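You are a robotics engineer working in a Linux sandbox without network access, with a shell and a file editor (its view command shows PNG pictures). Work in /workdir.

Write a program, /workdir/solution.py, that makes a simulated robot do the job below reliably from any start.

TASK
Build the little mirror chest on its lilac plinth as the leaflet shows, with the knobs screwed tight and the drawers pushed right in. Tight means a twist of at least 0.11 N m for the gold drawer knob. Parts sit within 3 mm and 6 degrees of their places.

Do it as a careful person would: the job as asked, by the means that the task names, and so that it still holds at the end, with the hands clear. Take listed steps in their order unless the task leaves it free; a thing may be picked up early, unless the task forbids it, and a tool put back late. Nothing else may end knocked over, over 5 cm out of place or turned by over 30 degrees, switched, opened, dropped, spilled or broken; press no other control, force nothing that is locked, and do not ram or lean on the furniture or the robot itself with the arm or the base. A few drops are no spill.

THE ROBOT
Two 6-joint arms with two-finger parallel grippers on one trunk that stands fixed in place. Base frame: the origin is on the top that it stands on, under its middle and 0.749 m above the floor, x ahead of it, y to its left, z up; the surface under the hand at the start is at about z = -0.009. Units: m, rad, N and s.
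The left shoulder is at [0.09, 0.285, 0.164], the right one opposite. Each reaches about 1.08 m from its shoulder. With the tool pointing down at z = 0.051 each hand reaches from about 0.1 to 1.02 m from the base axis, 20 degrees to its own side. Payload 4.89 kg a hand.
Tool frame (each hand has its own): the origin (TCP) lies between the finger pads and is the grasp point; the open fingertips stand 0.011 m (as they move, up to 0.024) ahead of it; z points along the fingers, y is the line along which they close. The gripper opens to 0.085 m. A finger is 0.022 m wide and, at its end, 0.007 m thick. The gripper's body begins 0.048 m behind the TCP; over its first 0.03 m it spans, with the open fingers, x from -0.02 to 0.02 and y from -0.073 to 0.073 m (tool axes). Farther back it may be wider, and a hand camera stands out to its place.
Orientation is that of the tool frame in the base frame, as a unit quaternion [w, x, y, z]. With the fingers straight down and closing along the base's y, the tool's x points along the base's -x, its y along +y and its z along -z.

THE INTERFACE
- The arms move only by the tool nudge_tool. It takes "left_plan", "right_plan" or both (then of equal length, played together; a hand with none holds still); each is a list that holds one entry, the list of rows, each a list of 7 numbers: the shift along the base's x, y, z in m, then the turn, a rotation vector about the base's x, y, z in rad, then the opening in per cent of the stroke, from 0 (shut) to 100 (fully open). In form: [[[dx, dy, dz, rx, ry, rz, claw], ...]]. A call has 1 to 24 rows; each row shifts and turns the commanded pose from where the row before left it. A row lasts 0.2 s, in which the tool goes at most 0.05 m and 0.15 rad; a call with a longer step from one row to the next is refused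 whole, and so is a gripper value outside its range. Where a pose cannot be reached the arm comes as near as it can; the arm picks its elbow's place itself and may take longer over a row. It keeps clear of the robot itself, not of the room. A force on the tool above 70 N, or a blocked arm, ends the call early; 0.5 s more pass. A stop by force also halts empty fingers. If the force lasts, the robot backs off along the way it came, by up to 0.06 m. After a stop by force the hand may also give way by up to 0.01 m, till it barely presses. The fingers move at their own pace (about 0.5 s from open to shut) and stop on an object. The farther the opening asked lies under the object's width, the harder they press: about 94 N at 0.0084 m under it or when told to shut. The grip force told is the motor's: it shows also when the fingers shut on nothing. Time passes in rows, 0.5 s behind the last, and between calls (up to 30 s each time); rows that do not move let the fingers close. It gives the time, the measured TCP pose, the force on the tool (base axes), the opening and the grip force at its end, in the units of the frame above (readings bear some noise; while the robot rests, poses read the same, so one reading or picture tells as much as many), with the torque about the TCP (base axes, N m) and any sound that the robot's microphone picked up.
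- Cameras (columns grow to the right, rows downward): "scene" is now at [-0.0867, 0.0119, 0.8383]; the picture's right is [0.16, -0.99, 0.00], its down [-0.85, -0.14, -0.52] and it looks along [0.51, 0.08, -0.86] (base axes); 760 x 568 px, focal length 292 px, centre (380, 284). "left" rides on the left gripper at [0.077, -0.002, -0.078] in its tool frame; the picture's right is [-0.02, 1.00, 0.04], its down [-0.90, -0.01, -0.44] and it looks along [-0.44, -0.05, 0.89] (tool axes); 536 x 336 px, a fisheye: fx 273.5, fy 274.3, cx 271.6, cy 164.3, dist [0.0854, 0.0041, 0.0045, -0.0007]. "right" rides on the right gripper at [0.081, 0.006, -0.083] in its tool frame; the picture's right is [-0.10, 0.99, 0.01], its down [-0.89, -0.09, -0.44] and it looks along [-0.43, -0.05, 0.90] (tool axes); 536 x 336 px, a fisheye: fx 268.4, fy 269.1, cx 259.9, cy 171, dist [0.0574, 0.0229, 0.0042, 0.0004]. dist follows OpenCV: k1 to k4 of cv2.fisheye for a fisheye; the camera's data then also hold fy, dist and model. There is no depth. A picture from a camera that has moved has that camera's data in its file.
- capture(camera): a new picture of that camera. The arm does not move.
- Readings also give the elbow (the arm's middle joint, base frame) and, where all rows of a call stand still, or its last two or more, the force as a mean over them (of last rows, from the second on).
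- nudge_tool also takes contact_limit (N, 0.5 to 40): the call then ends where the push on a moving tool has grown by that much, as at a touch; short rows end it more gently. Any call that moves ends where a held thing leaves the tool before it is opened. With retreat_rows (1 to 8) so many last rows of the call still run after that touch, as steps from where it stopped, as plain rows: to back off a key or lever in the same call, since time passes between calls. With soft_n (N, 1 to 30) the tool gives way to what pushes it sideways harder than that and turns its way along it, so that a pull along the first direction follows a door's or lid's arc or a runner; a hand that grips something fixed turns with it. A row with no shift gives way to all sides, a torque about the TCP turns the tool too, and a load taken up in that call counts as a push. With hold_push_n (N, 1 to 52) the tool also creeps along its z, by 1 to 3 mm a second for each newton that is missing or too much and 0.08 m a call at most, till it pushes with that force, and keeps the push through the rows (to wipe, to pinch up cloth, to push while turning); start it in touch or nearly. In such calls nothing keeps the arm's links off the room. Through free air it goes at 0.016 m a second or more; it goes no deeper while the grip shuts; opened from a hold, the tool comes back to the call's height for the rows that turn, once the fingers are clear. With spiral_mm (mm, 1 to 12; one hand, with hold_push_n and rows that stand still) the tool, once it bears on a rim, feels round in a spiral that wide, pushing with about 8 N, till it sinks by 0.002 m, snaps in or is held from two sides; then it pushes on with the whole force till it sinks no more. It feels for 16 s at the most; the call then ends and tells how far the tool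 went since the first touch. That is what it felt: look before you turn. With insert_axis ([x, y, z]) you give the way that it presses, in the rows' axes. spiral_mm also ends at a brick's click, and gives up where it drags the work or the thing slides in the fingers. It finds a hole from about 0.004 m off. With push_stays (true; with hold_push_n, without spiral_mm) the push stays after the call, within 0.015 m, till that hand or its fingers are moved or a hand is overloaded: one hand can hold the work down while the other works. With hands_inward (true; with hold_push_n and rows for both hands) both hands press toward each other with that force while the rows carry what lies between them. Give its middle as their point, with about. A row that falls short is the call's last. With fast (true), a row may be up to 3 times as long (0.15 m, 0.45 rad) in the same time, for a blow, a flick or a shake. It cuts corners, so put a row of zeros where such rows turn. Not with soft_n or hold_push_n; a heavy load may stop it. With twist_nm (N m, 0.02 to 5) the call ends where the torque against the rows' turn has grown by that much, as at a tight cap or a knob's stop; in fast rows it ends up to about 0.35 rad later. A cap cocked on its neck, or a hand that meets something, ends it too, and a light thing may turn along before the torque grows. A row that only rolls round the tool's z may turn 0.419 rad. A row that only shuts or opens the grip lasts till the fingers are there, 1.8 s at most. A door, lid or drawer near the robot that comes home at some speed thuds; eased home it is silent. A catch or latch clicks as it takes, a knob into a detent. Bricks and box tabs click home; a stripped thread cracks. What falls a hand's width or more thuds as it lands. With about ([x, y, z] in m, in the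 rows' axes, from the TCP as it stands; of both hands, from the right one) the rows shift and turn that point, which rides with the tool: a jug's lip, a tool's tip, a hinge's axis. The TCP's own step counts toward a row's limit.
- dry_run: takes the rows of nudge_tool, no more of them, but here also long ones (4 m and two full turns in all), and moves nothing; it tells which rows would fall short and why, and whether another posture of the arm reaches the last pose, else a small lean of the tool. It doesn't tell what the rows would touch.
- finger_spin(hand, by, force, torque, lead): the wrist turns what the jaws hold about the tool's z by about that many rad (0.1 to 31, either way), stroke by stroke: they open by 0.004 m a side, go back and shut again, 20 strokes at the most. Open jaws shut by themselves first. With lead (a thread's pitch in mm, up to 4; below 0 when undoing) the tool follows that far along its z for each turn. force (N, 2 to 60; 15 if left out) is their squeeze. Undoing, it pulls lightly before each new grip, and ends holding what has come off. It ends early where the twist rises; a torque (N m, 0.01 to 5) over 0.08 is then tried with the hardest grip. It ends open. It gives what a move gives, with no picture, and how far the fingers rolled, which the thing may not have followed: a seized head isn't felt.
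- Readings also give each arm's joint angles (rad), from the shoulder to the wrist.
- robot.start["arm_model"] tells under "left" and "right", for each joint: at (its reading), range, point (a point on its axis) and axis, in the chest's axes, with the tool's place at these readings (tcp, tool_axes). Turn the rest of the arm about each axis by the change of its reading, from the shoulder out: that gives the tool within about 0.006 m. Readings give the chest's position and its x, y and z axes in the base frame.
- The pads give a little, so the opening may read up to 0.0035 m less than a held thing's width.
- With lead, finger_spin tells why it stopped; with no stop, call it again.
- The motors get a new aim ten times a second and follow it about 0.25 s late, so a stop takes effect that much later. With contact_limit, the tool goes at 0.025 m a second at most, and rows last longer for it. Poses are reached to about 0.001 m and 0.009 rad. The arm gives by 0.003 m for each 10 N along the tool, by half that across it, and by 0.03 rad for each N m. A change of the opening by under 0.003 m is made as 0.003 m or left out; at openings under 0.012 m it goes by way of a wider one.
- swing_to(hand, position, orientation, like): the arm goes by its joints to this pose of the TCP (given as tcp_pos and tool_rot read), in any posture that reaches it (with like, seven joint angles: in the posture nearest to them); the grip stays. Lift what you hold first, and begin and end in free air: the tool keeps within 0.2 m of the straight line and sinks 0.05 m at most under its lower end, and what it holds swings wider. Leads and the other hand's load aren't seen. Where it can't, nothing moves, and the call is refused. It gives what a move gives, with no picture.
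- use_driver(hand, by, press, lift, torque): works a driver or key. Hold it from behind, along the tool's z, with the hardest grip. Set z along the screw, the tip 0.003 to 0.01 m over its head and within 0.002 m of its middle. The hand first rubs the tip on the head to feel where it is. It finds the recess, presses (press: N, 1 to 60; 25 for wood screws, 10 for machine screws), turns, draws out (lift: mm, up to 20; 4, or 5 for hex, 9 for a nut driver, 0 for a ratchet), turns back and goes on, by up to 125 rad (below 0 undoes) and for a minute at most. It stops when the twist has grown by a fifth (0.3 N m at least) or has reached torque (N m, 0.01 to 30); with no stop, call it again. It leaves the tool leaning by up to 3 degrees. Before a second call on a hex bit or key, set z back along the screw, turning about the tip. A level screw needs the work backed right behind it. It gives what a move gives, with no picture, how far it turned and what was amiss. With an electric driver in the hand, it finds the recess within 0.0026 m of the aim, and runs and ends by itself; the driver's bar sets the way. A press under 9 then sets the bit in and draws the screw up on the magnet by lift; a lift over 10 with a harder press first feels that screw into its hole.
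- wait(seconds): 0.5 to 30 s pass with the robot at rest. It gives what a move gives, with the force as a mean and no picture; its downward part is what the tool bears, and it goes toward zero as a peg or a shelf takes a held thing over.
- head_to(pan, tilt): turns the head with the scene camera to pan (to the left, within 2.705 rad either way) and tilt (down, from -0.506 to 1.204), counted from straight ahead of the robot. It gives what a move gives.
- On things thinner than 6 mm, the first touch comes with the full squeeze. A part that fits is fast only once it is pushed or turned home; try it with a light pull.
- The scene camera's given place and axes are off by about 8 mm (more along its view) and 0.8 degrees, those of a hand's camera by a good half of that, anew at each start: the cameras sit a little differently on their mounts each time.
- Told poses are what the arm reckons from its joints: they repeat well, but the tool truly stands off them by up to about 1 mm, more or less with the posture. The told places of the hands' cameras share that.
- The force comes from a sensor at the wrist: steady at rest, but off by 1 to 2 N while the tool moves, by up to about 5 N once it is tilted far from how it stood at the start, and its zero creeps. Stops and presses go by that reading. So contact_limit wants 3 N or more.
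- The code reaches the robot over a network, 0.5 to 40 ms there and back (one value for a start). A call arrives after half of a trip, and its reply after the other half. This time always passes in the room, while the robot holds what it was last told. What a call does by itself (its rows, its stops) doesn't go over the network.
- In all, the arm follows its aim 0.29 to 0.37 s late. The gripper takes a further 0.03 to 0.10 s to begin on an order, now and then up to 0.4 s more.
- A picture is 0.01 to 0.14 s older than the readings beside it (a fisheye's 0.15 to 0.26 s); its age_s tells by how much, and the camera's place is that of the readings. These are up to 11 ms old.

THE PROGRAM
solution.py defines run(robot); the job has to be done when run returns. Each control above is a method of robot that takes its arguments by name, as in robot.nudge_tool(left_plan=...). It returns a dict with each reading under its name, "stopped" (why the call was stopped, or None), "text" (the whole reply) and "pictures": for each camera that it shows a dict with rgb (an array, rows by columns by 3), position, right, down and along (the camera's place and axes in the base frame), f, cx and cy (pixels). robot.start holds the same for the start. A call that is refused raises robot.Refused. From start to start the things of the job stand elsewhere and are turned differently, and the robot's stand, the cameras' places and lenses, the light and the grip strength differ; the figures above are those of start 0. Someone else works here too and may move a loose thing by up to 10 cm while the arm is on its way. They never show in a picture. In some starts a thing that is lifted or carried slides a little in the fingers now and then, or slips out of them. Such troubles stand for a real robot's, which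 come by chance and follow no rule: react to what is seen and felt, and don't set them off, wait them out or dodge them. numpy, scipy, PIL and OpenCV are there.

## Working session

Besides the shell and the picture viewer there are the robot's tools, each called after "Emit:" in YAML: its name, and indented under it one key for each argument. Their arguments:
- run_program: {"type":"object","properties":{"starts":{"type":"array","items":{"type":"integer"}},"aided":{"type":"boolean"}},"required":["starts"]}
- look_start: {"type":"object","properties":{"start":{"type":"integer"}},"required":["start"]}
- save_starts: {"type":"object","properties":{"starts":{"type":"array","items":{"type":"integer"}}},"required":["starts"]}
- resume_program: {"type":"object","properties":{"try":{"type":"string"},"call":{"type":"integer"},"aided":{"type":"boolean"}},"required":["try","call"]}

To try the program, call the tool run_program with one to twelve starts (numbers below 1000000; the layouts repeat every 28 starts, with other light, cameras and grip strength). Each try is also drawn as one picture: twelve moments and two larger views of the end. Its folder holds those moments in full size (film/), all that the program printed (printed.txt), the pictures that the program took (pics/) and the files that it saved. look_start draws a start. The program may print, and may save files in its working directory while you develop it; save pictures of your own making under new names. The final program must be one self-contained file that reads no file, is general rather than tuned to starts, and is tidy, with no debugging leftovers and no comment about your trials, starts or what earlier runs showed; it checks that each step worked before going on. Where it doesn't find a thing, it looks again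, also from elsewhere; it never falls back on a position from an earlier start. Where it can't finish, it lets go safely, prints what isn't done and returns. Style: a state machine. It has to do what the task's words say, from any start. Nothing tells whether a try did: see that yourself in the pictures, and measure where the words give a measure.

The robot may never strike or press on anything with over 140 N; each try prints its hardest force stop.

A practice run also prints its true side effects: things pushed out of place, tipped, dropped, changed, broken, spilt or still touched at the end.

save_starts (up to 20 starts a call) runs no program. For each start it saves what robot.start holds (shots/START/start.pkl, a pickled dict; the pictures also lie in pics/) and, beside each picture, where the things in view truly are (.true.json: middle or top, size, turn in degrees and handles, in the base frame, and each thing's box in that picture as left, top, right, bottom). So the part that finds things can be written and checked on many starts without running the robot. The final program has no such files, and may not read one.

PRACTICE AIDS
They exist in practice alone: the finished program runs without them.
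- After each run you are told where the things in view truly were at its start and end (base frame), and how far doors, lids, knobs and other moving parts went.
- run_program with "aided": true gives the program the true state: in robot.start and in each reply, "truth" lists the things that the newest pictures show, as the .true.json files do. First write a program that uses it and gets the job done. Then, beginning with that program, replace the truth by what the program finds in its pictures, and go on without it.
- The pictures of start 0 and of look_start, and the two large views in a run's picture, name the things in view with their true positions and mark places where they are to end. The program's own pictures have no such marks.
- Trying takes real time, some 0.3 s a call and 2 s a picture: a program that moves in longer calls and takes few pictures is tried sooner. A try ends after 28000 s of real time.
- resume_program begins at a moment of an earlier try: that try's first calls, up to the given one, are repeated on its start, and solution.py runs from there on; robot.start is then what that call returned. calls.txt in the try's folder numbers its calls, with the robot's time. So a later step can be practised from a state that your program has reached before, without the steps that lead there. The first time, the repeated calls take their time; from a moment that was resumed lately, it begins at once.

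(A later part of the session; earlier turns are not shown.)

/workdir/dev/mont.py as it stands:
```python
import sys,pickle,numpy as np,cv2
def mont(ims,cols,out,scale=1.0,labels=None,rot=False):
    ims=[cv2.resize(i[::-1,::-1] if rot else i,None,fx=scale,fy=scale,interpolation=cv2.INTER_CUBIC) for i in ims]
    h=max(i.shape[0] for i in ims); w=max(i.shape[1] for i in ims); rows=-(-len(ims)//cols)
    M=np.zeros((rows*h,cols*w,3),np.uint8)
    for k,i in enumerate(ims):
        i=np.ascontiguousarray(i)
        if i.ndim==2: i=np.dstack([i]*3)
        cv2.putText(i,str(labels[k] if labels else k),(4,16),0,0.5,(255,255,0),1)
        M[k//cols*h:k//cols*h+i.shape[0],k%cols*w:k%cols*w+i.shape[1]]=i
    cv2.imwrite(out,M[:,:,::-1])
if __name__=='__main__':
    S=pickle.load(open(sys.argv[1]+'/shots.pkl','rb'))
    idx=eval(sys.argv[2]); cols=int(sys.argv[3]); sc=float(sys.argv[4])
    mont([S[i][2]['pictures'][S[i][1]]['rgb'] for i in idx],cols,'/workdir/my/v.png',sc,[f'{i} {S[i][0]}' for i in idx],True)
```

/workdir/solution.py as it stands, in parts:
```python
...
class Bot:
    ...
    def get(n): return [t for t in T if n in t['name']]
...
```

View /workdir/my/v.png

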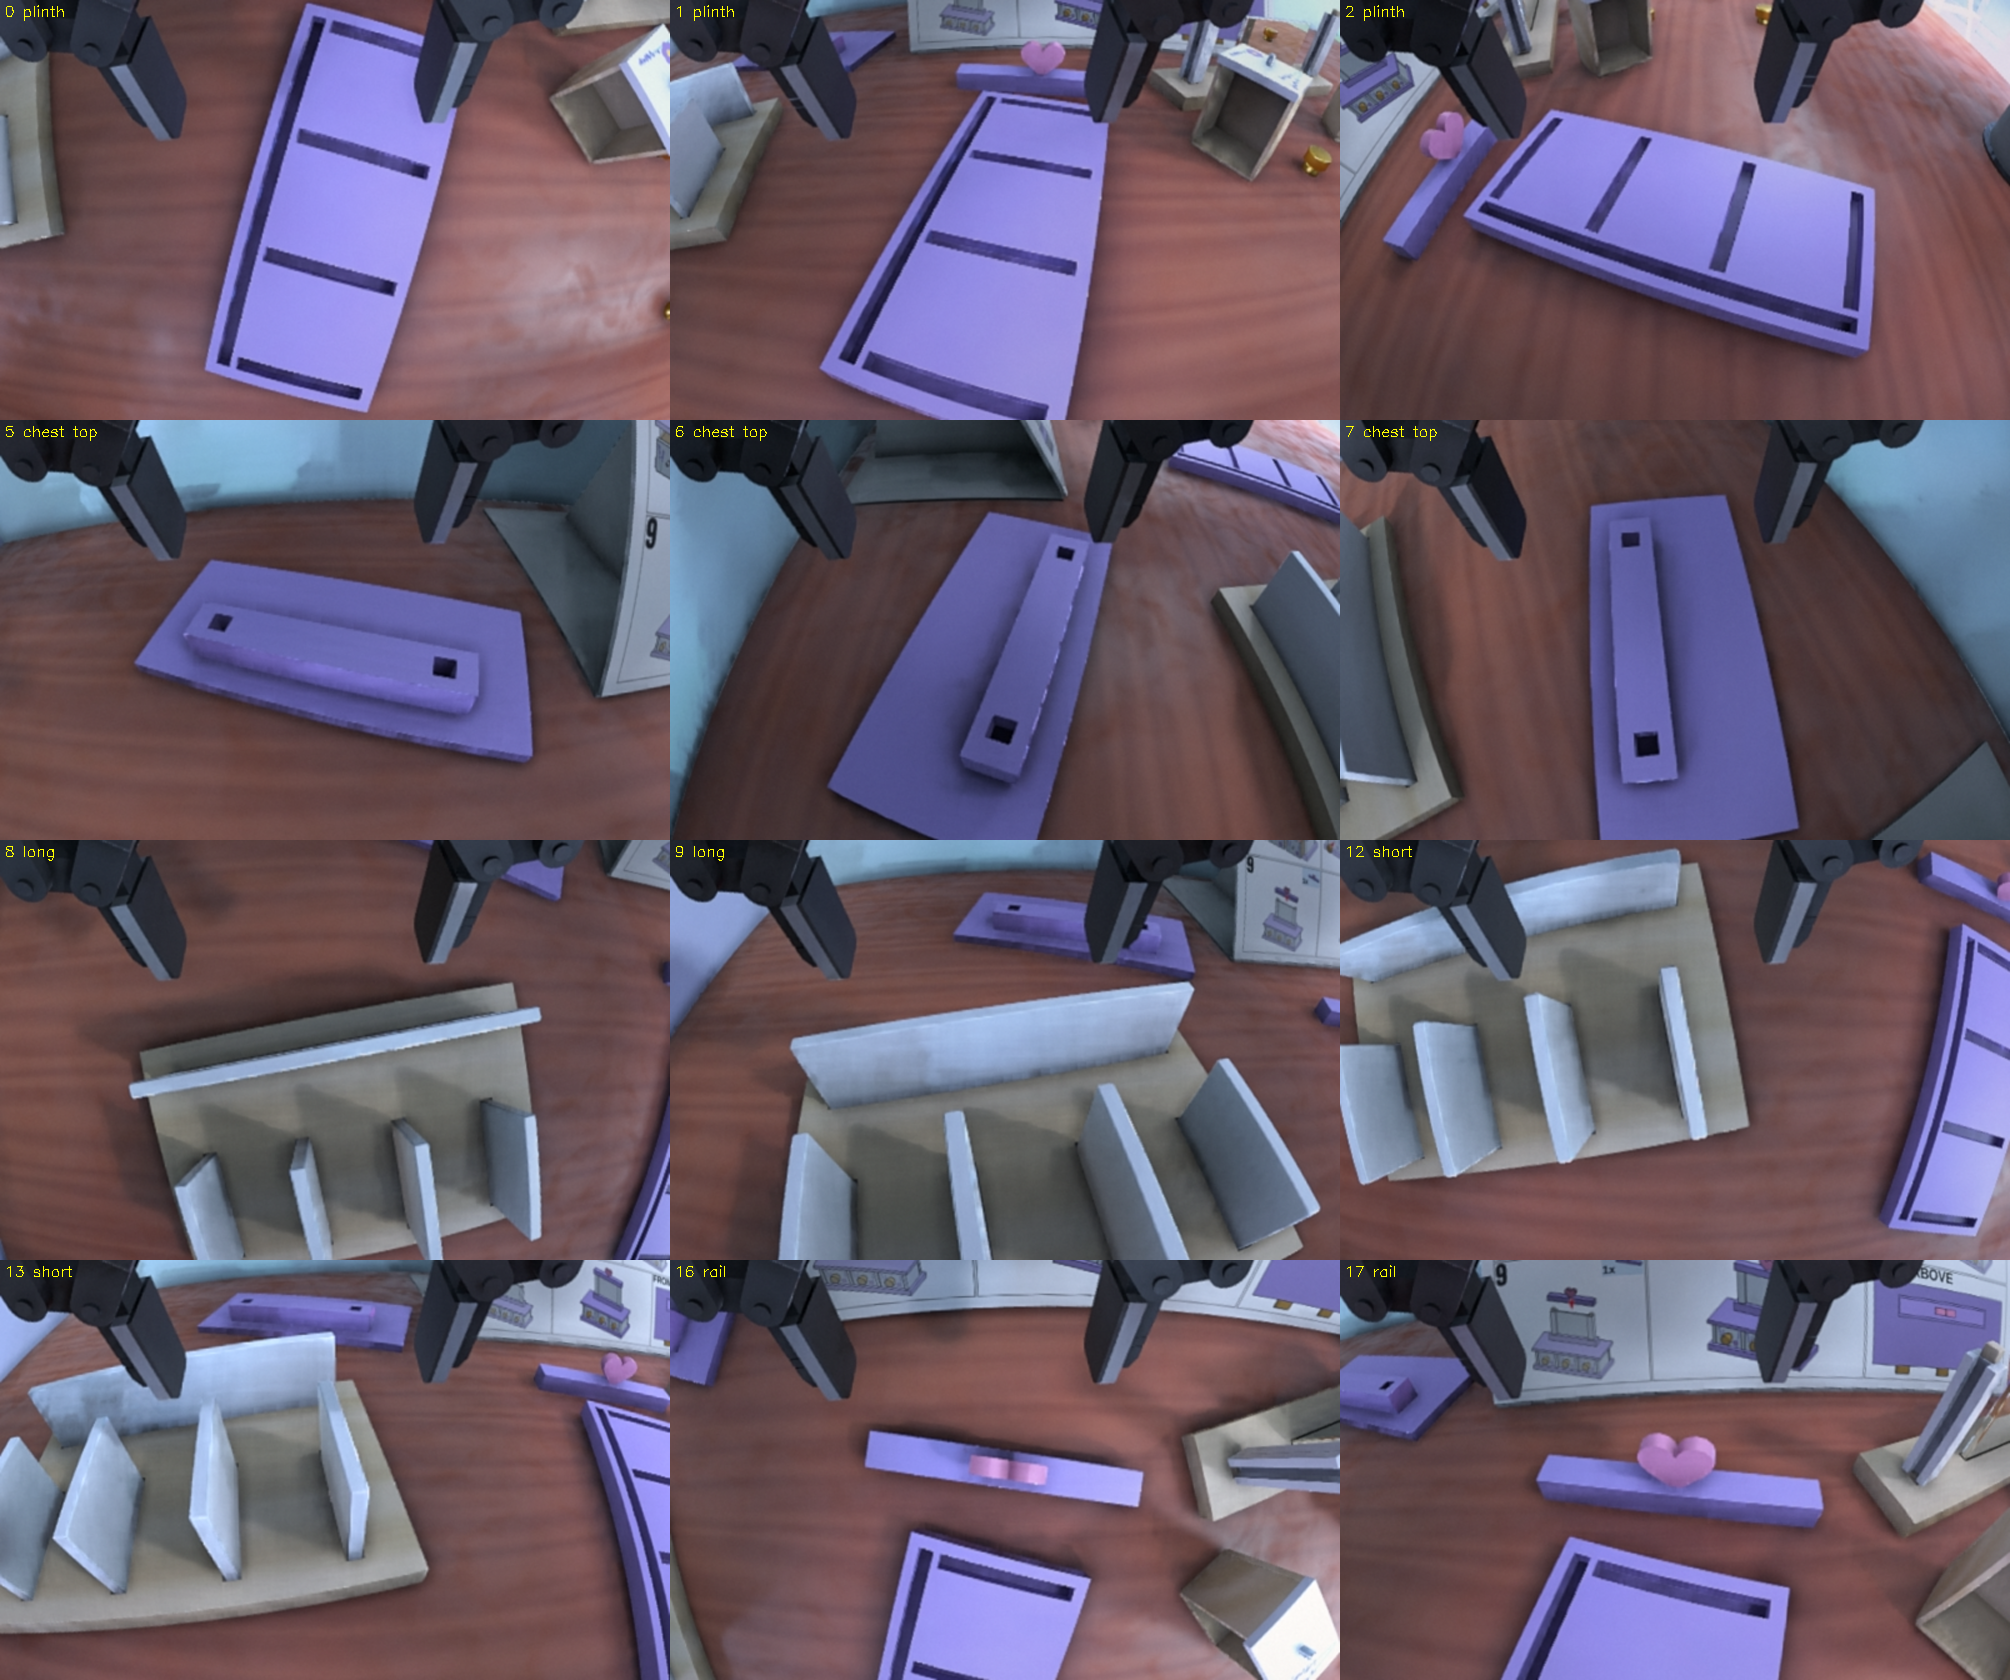

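View /workdir/runs/005_start23/film.png

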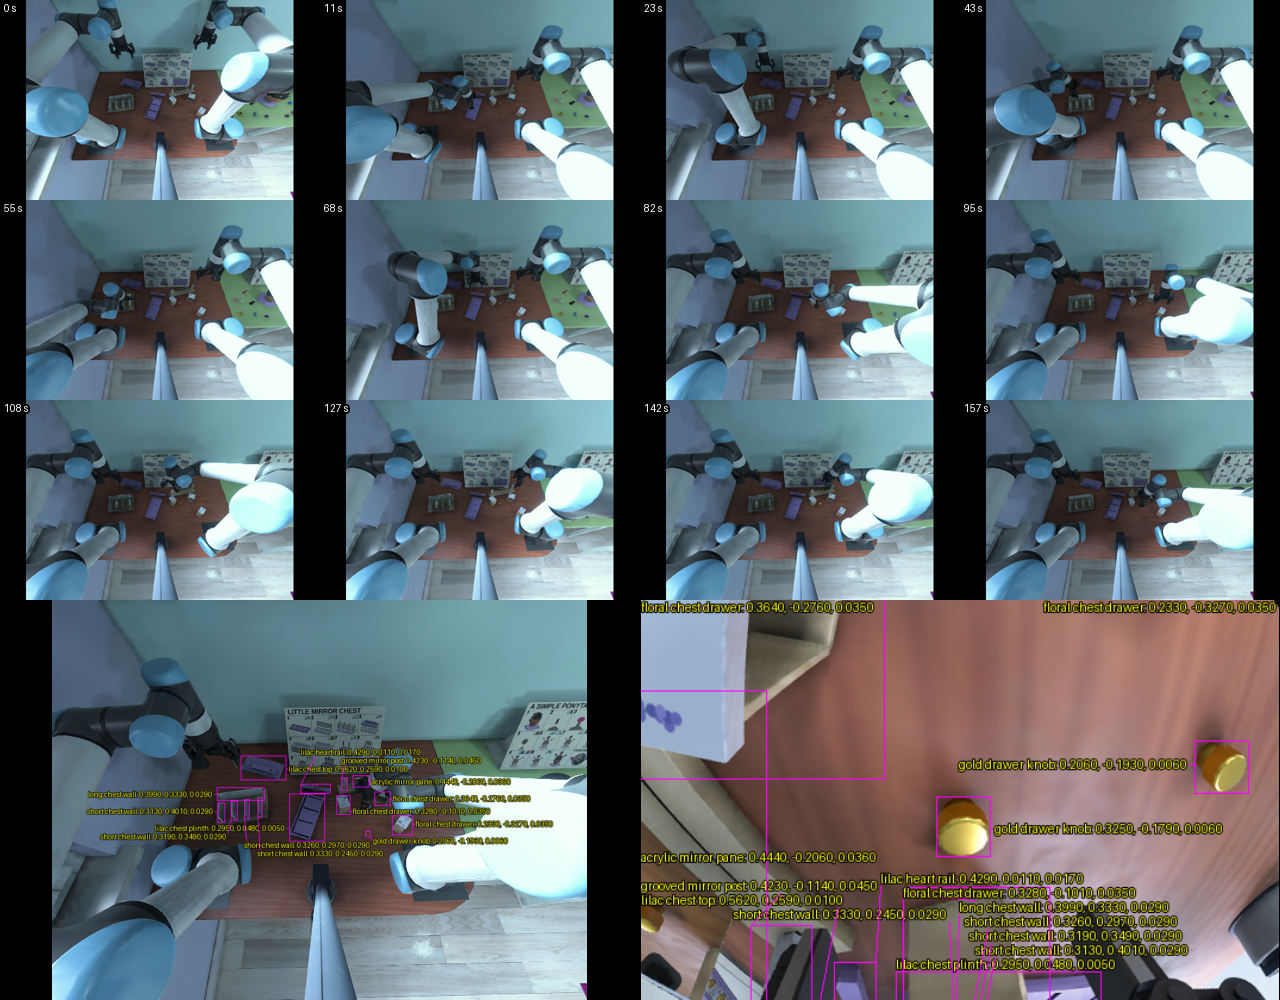

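```bash
cd /workdir; python3 dev/mont.py runs/005_start23 "[19,20,21,22,27,28,29,32,35,36,40,41]" 3 1.25
```

```text
(no output)
```

View /workdir/my/v.png

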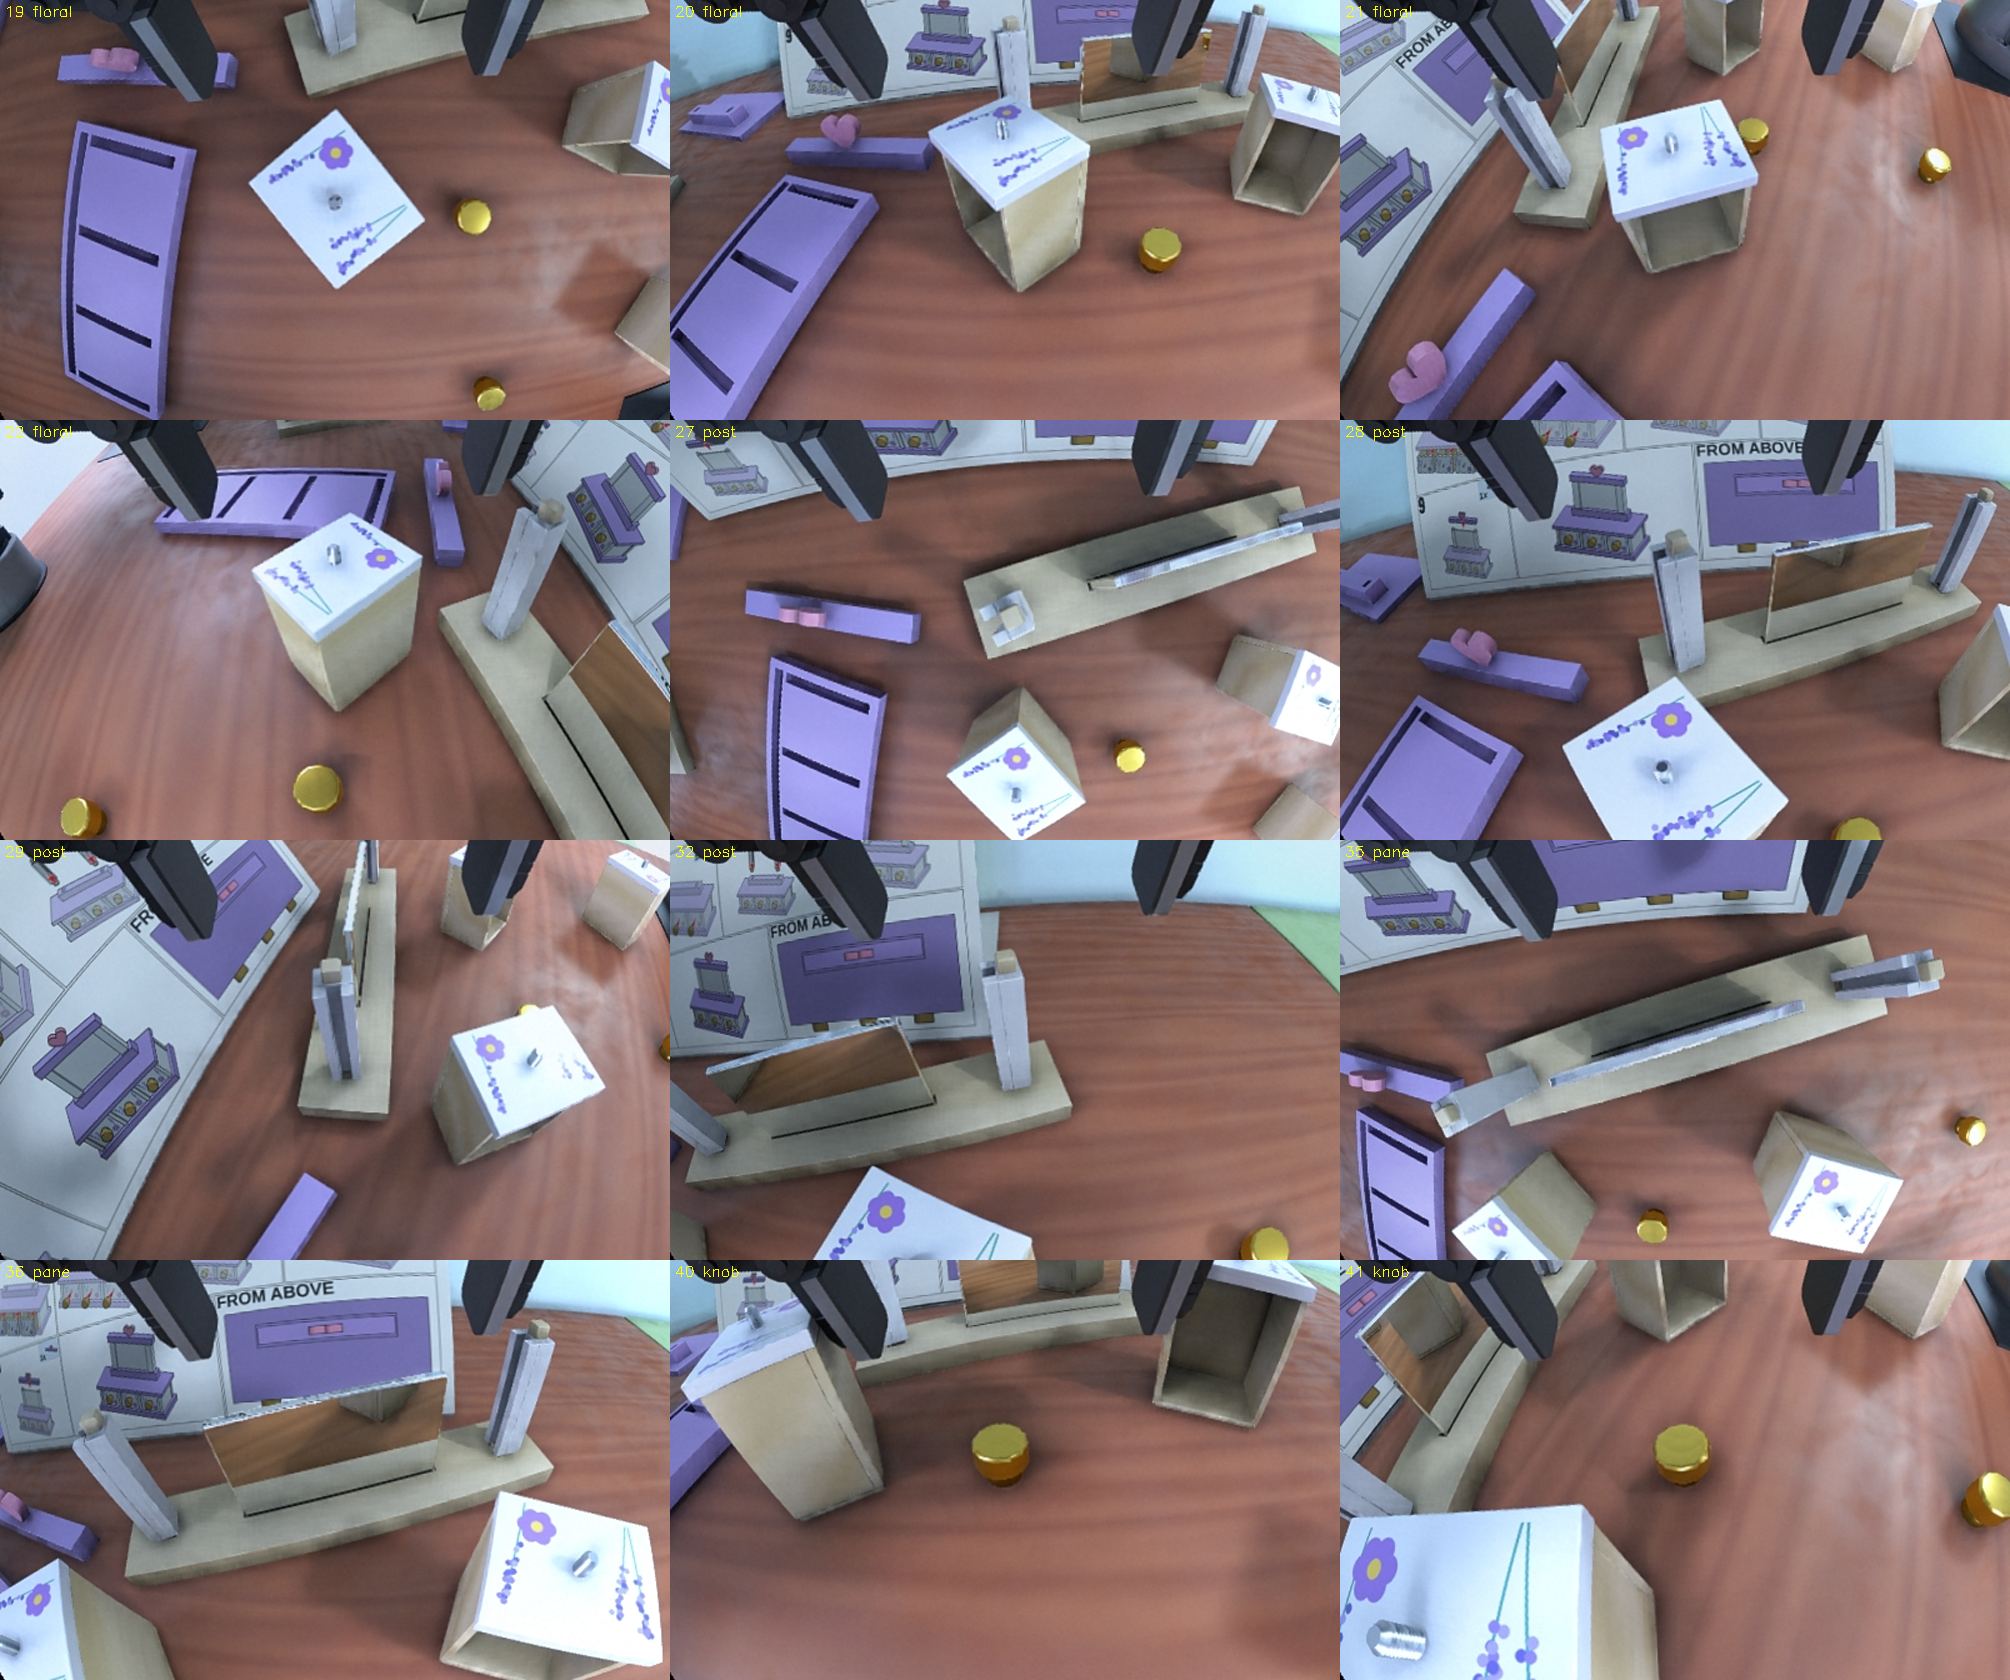

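```bash
cd /workdir; cat > dev/cam0.py <<'EOF'
import numpy as np, cv2
def proj(P,X):
    X=np.atleast_2d(X); C=np.c_[P['right'],P['down'],P['along']]
    x=(X-P['position'])@C
    r=np.hypot(x[:,0],x[:,1]); th=np.arctan2(r,x[:,2])
    if 'dist' in P:
        k=P['dist']; t2=th*th; d=th*(1+t2*(k[0]+t2*(k[1]+t2*(k[2]+t2*k[3]))))
    else: d=np.tan(th)
    s=d/np.maximum(r,1e-9)
    return np.c_[P['f']*s*x[:,0]+P['cx'],P.get('fy',P['f'])*s*x[:,1]+P['cy']]
EOF
python3 - <<'EOF'
import sys; sys.path.insert(0,'/workdir/dev')
from cam0 import *; from mont import mont; import pickle
S=pickle.load(open('/workdir/runs/005_start23/shots.pkl','rb'))
ims=[];L=[]
for X,idx in (([0.423,-0.114,0.08],[27,28,29,30,22]),([0.465,-0.297,0.08],[31,32,33,34,36]),([0.325,-0.179,0.006],[39,40,41,42,1])):
  for i in idx:
    P=S[i][2]['pictures'][S[i][1]]; u=proj(P,X)[0]
    ims.append(cv2.getRectSubPix(P['rgb'],(80,80),tuple(u))); L.append(i)
mont(ims,5,'/workdir/my/v.png',4.5,L,True)
EOF
```

```text
(no output)
```

View /workdir/my/v.png

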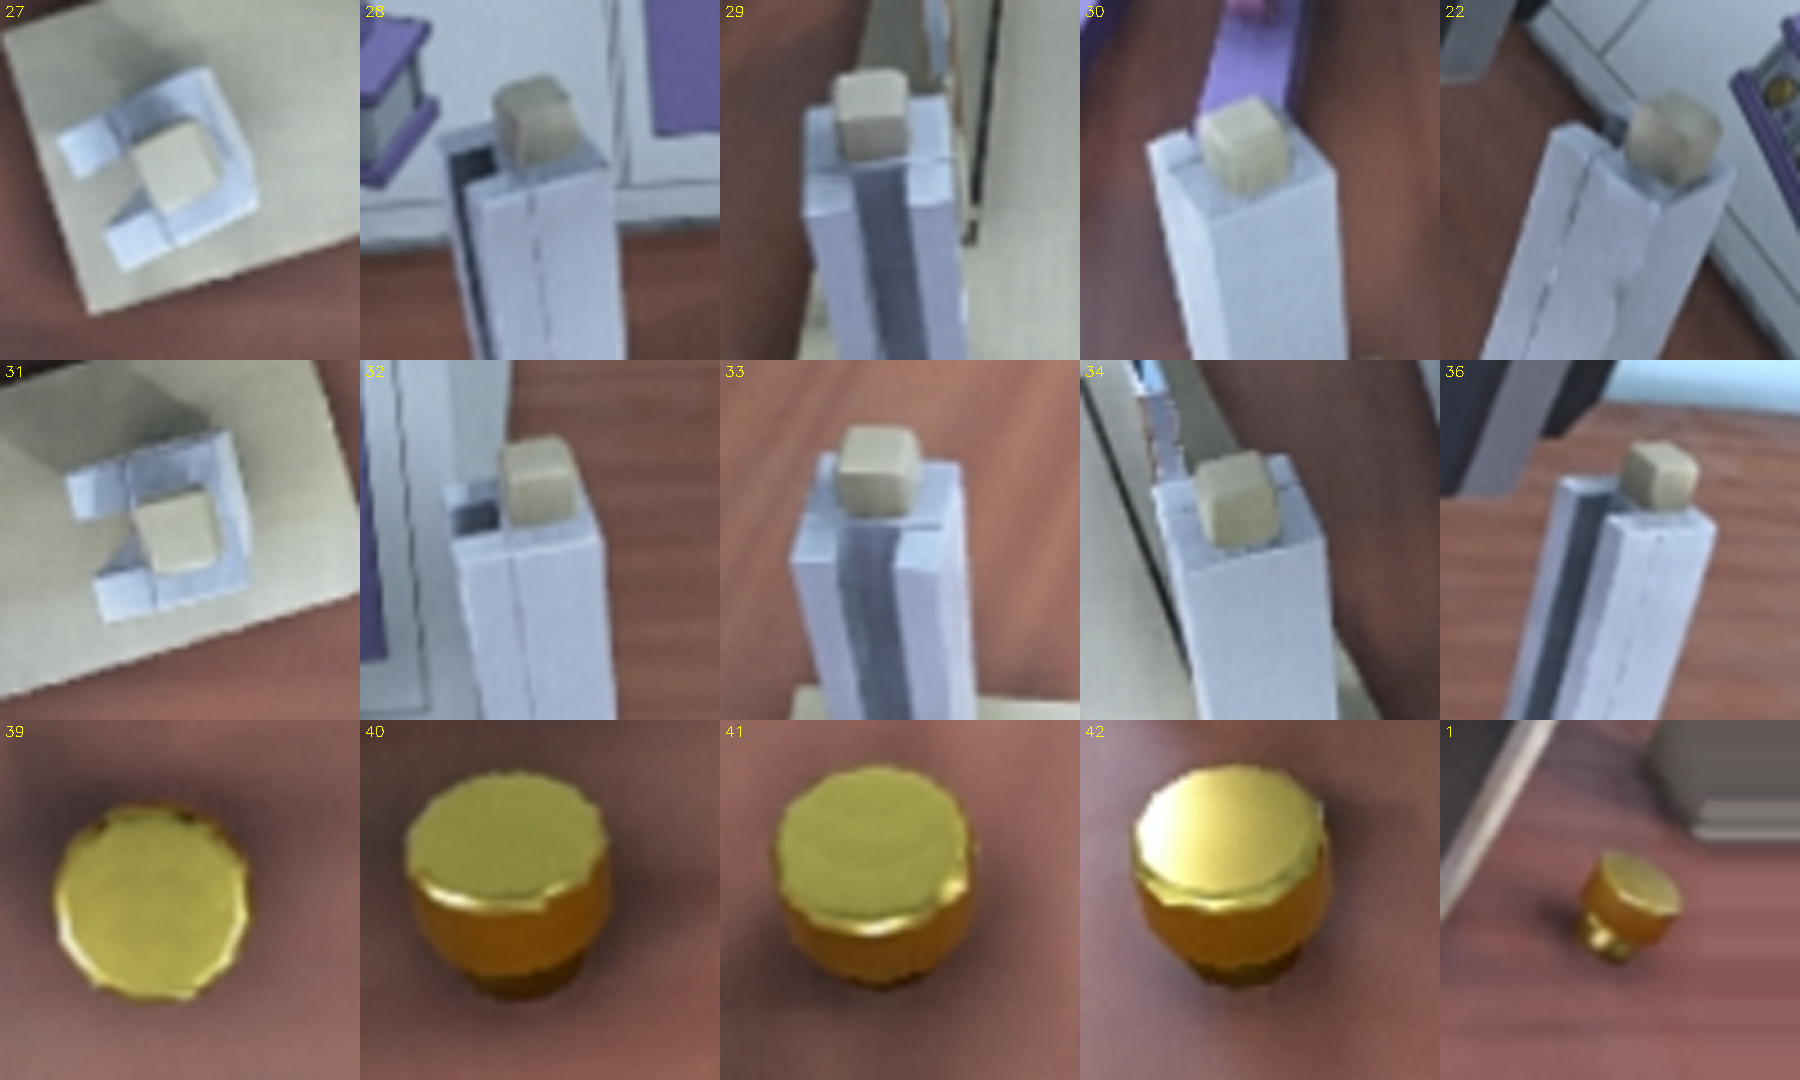

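```bash
cd /workdir
python3 - <<'EOF'
import sys; sys.path.insert(0,'/workdir/dev')
from cam0 import *; from mont import mont; import pickle
S=pickle.load(open('/workdir/runs/005_start23/shots.pkl','rb'))
T=S[0][2]['truth']; print([ (t['name'],t['size'],t['foot_top_z']) for t in T if 'short' not in t['name']])
def rect(i,c,yaw,z,w,h,s,k=4):
    P=S[i][2]['pictures'][S[i][1]]
    u,v=np.meshgrid(np.arange(-w*k,w*k)/k,-np.arange(-h*k,h*k)/k)
    a=np.radians(yaw); X=np.c_[c[0]+s*1e-3*(u*np.cos(a)-v*np.sin(a)).ravel(),c[1]+s*1e-3*(u*np.sin(a)+v*np.cos(a)).ravel(),np.full(u.size,z)]
    q=proj(P,X).reshape(*u.shape,2).astype(np.float32)
    im=cv2.remap(P['rgb'],q[...,0],q[...,1],cv2.INTER_CUBIC)
    for x in range(-w,w,10):
        for y in range(-h,h,10): cv2.circle(im,((x+w)*k,(y+h)*k),3 if x%50==0 and y%50==0 else 1,(255,255,0),-1)
    return im
s=[t for t in T if 'plinth' in t['name']][0]['size'][0]/0.21
mont([rect(2,(0.295,0.048),-19,0.013,120,60,s),rect(7,(0.562,0.259),71,0.022,120,60,s),rect(8,(0.355,0.328),97,0.0125,130,80,s,3),rect(35,(0.444,-0.206),103,0.0125,130,40,s,3)],2,'/workdir/my/v.png',1)
EOF
```

```text
[('lilac chest plinth', [0.197, 0.088, 0.015], [-0.002, 0.013]), ('long chest wall', [0.184, 0.007, 0.054], [0.003, 0.056]), ('lilac chest top', [0.197, 0.088, 0.024], [-0.002, 0.022]), ('floral chest drawer', [0.051, 0.041, 0.075], [-0.002, 0.073]), ('floral chest drawer', [0.051, 0.041, 0.075], [-0.002, 0.073]), ('floral chest drawer', [0.051, 0.041, 0.075], [-0.002, 0.073]), ('grooved mirror post', [0.015, 0.015, 0.085], [0.003, 0.088]), ('grooved mirror post', [0.015, 0.015, 0.085], [0.003, 0.088]), ('acrylic mirror pane', [0.1, 0.005, 0.067], [0.003, 0.069]), ('lilac heart rail', [0.131, 0.017, 0.039], [-0.002, 0.037]), ('gold drawer knob', [0.02, 0.02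, 0.017], [-0.002, 0.015]), ('gold drawer knob', [0.02, 0.02, 0.017], [-0.002, 0.015])]
```

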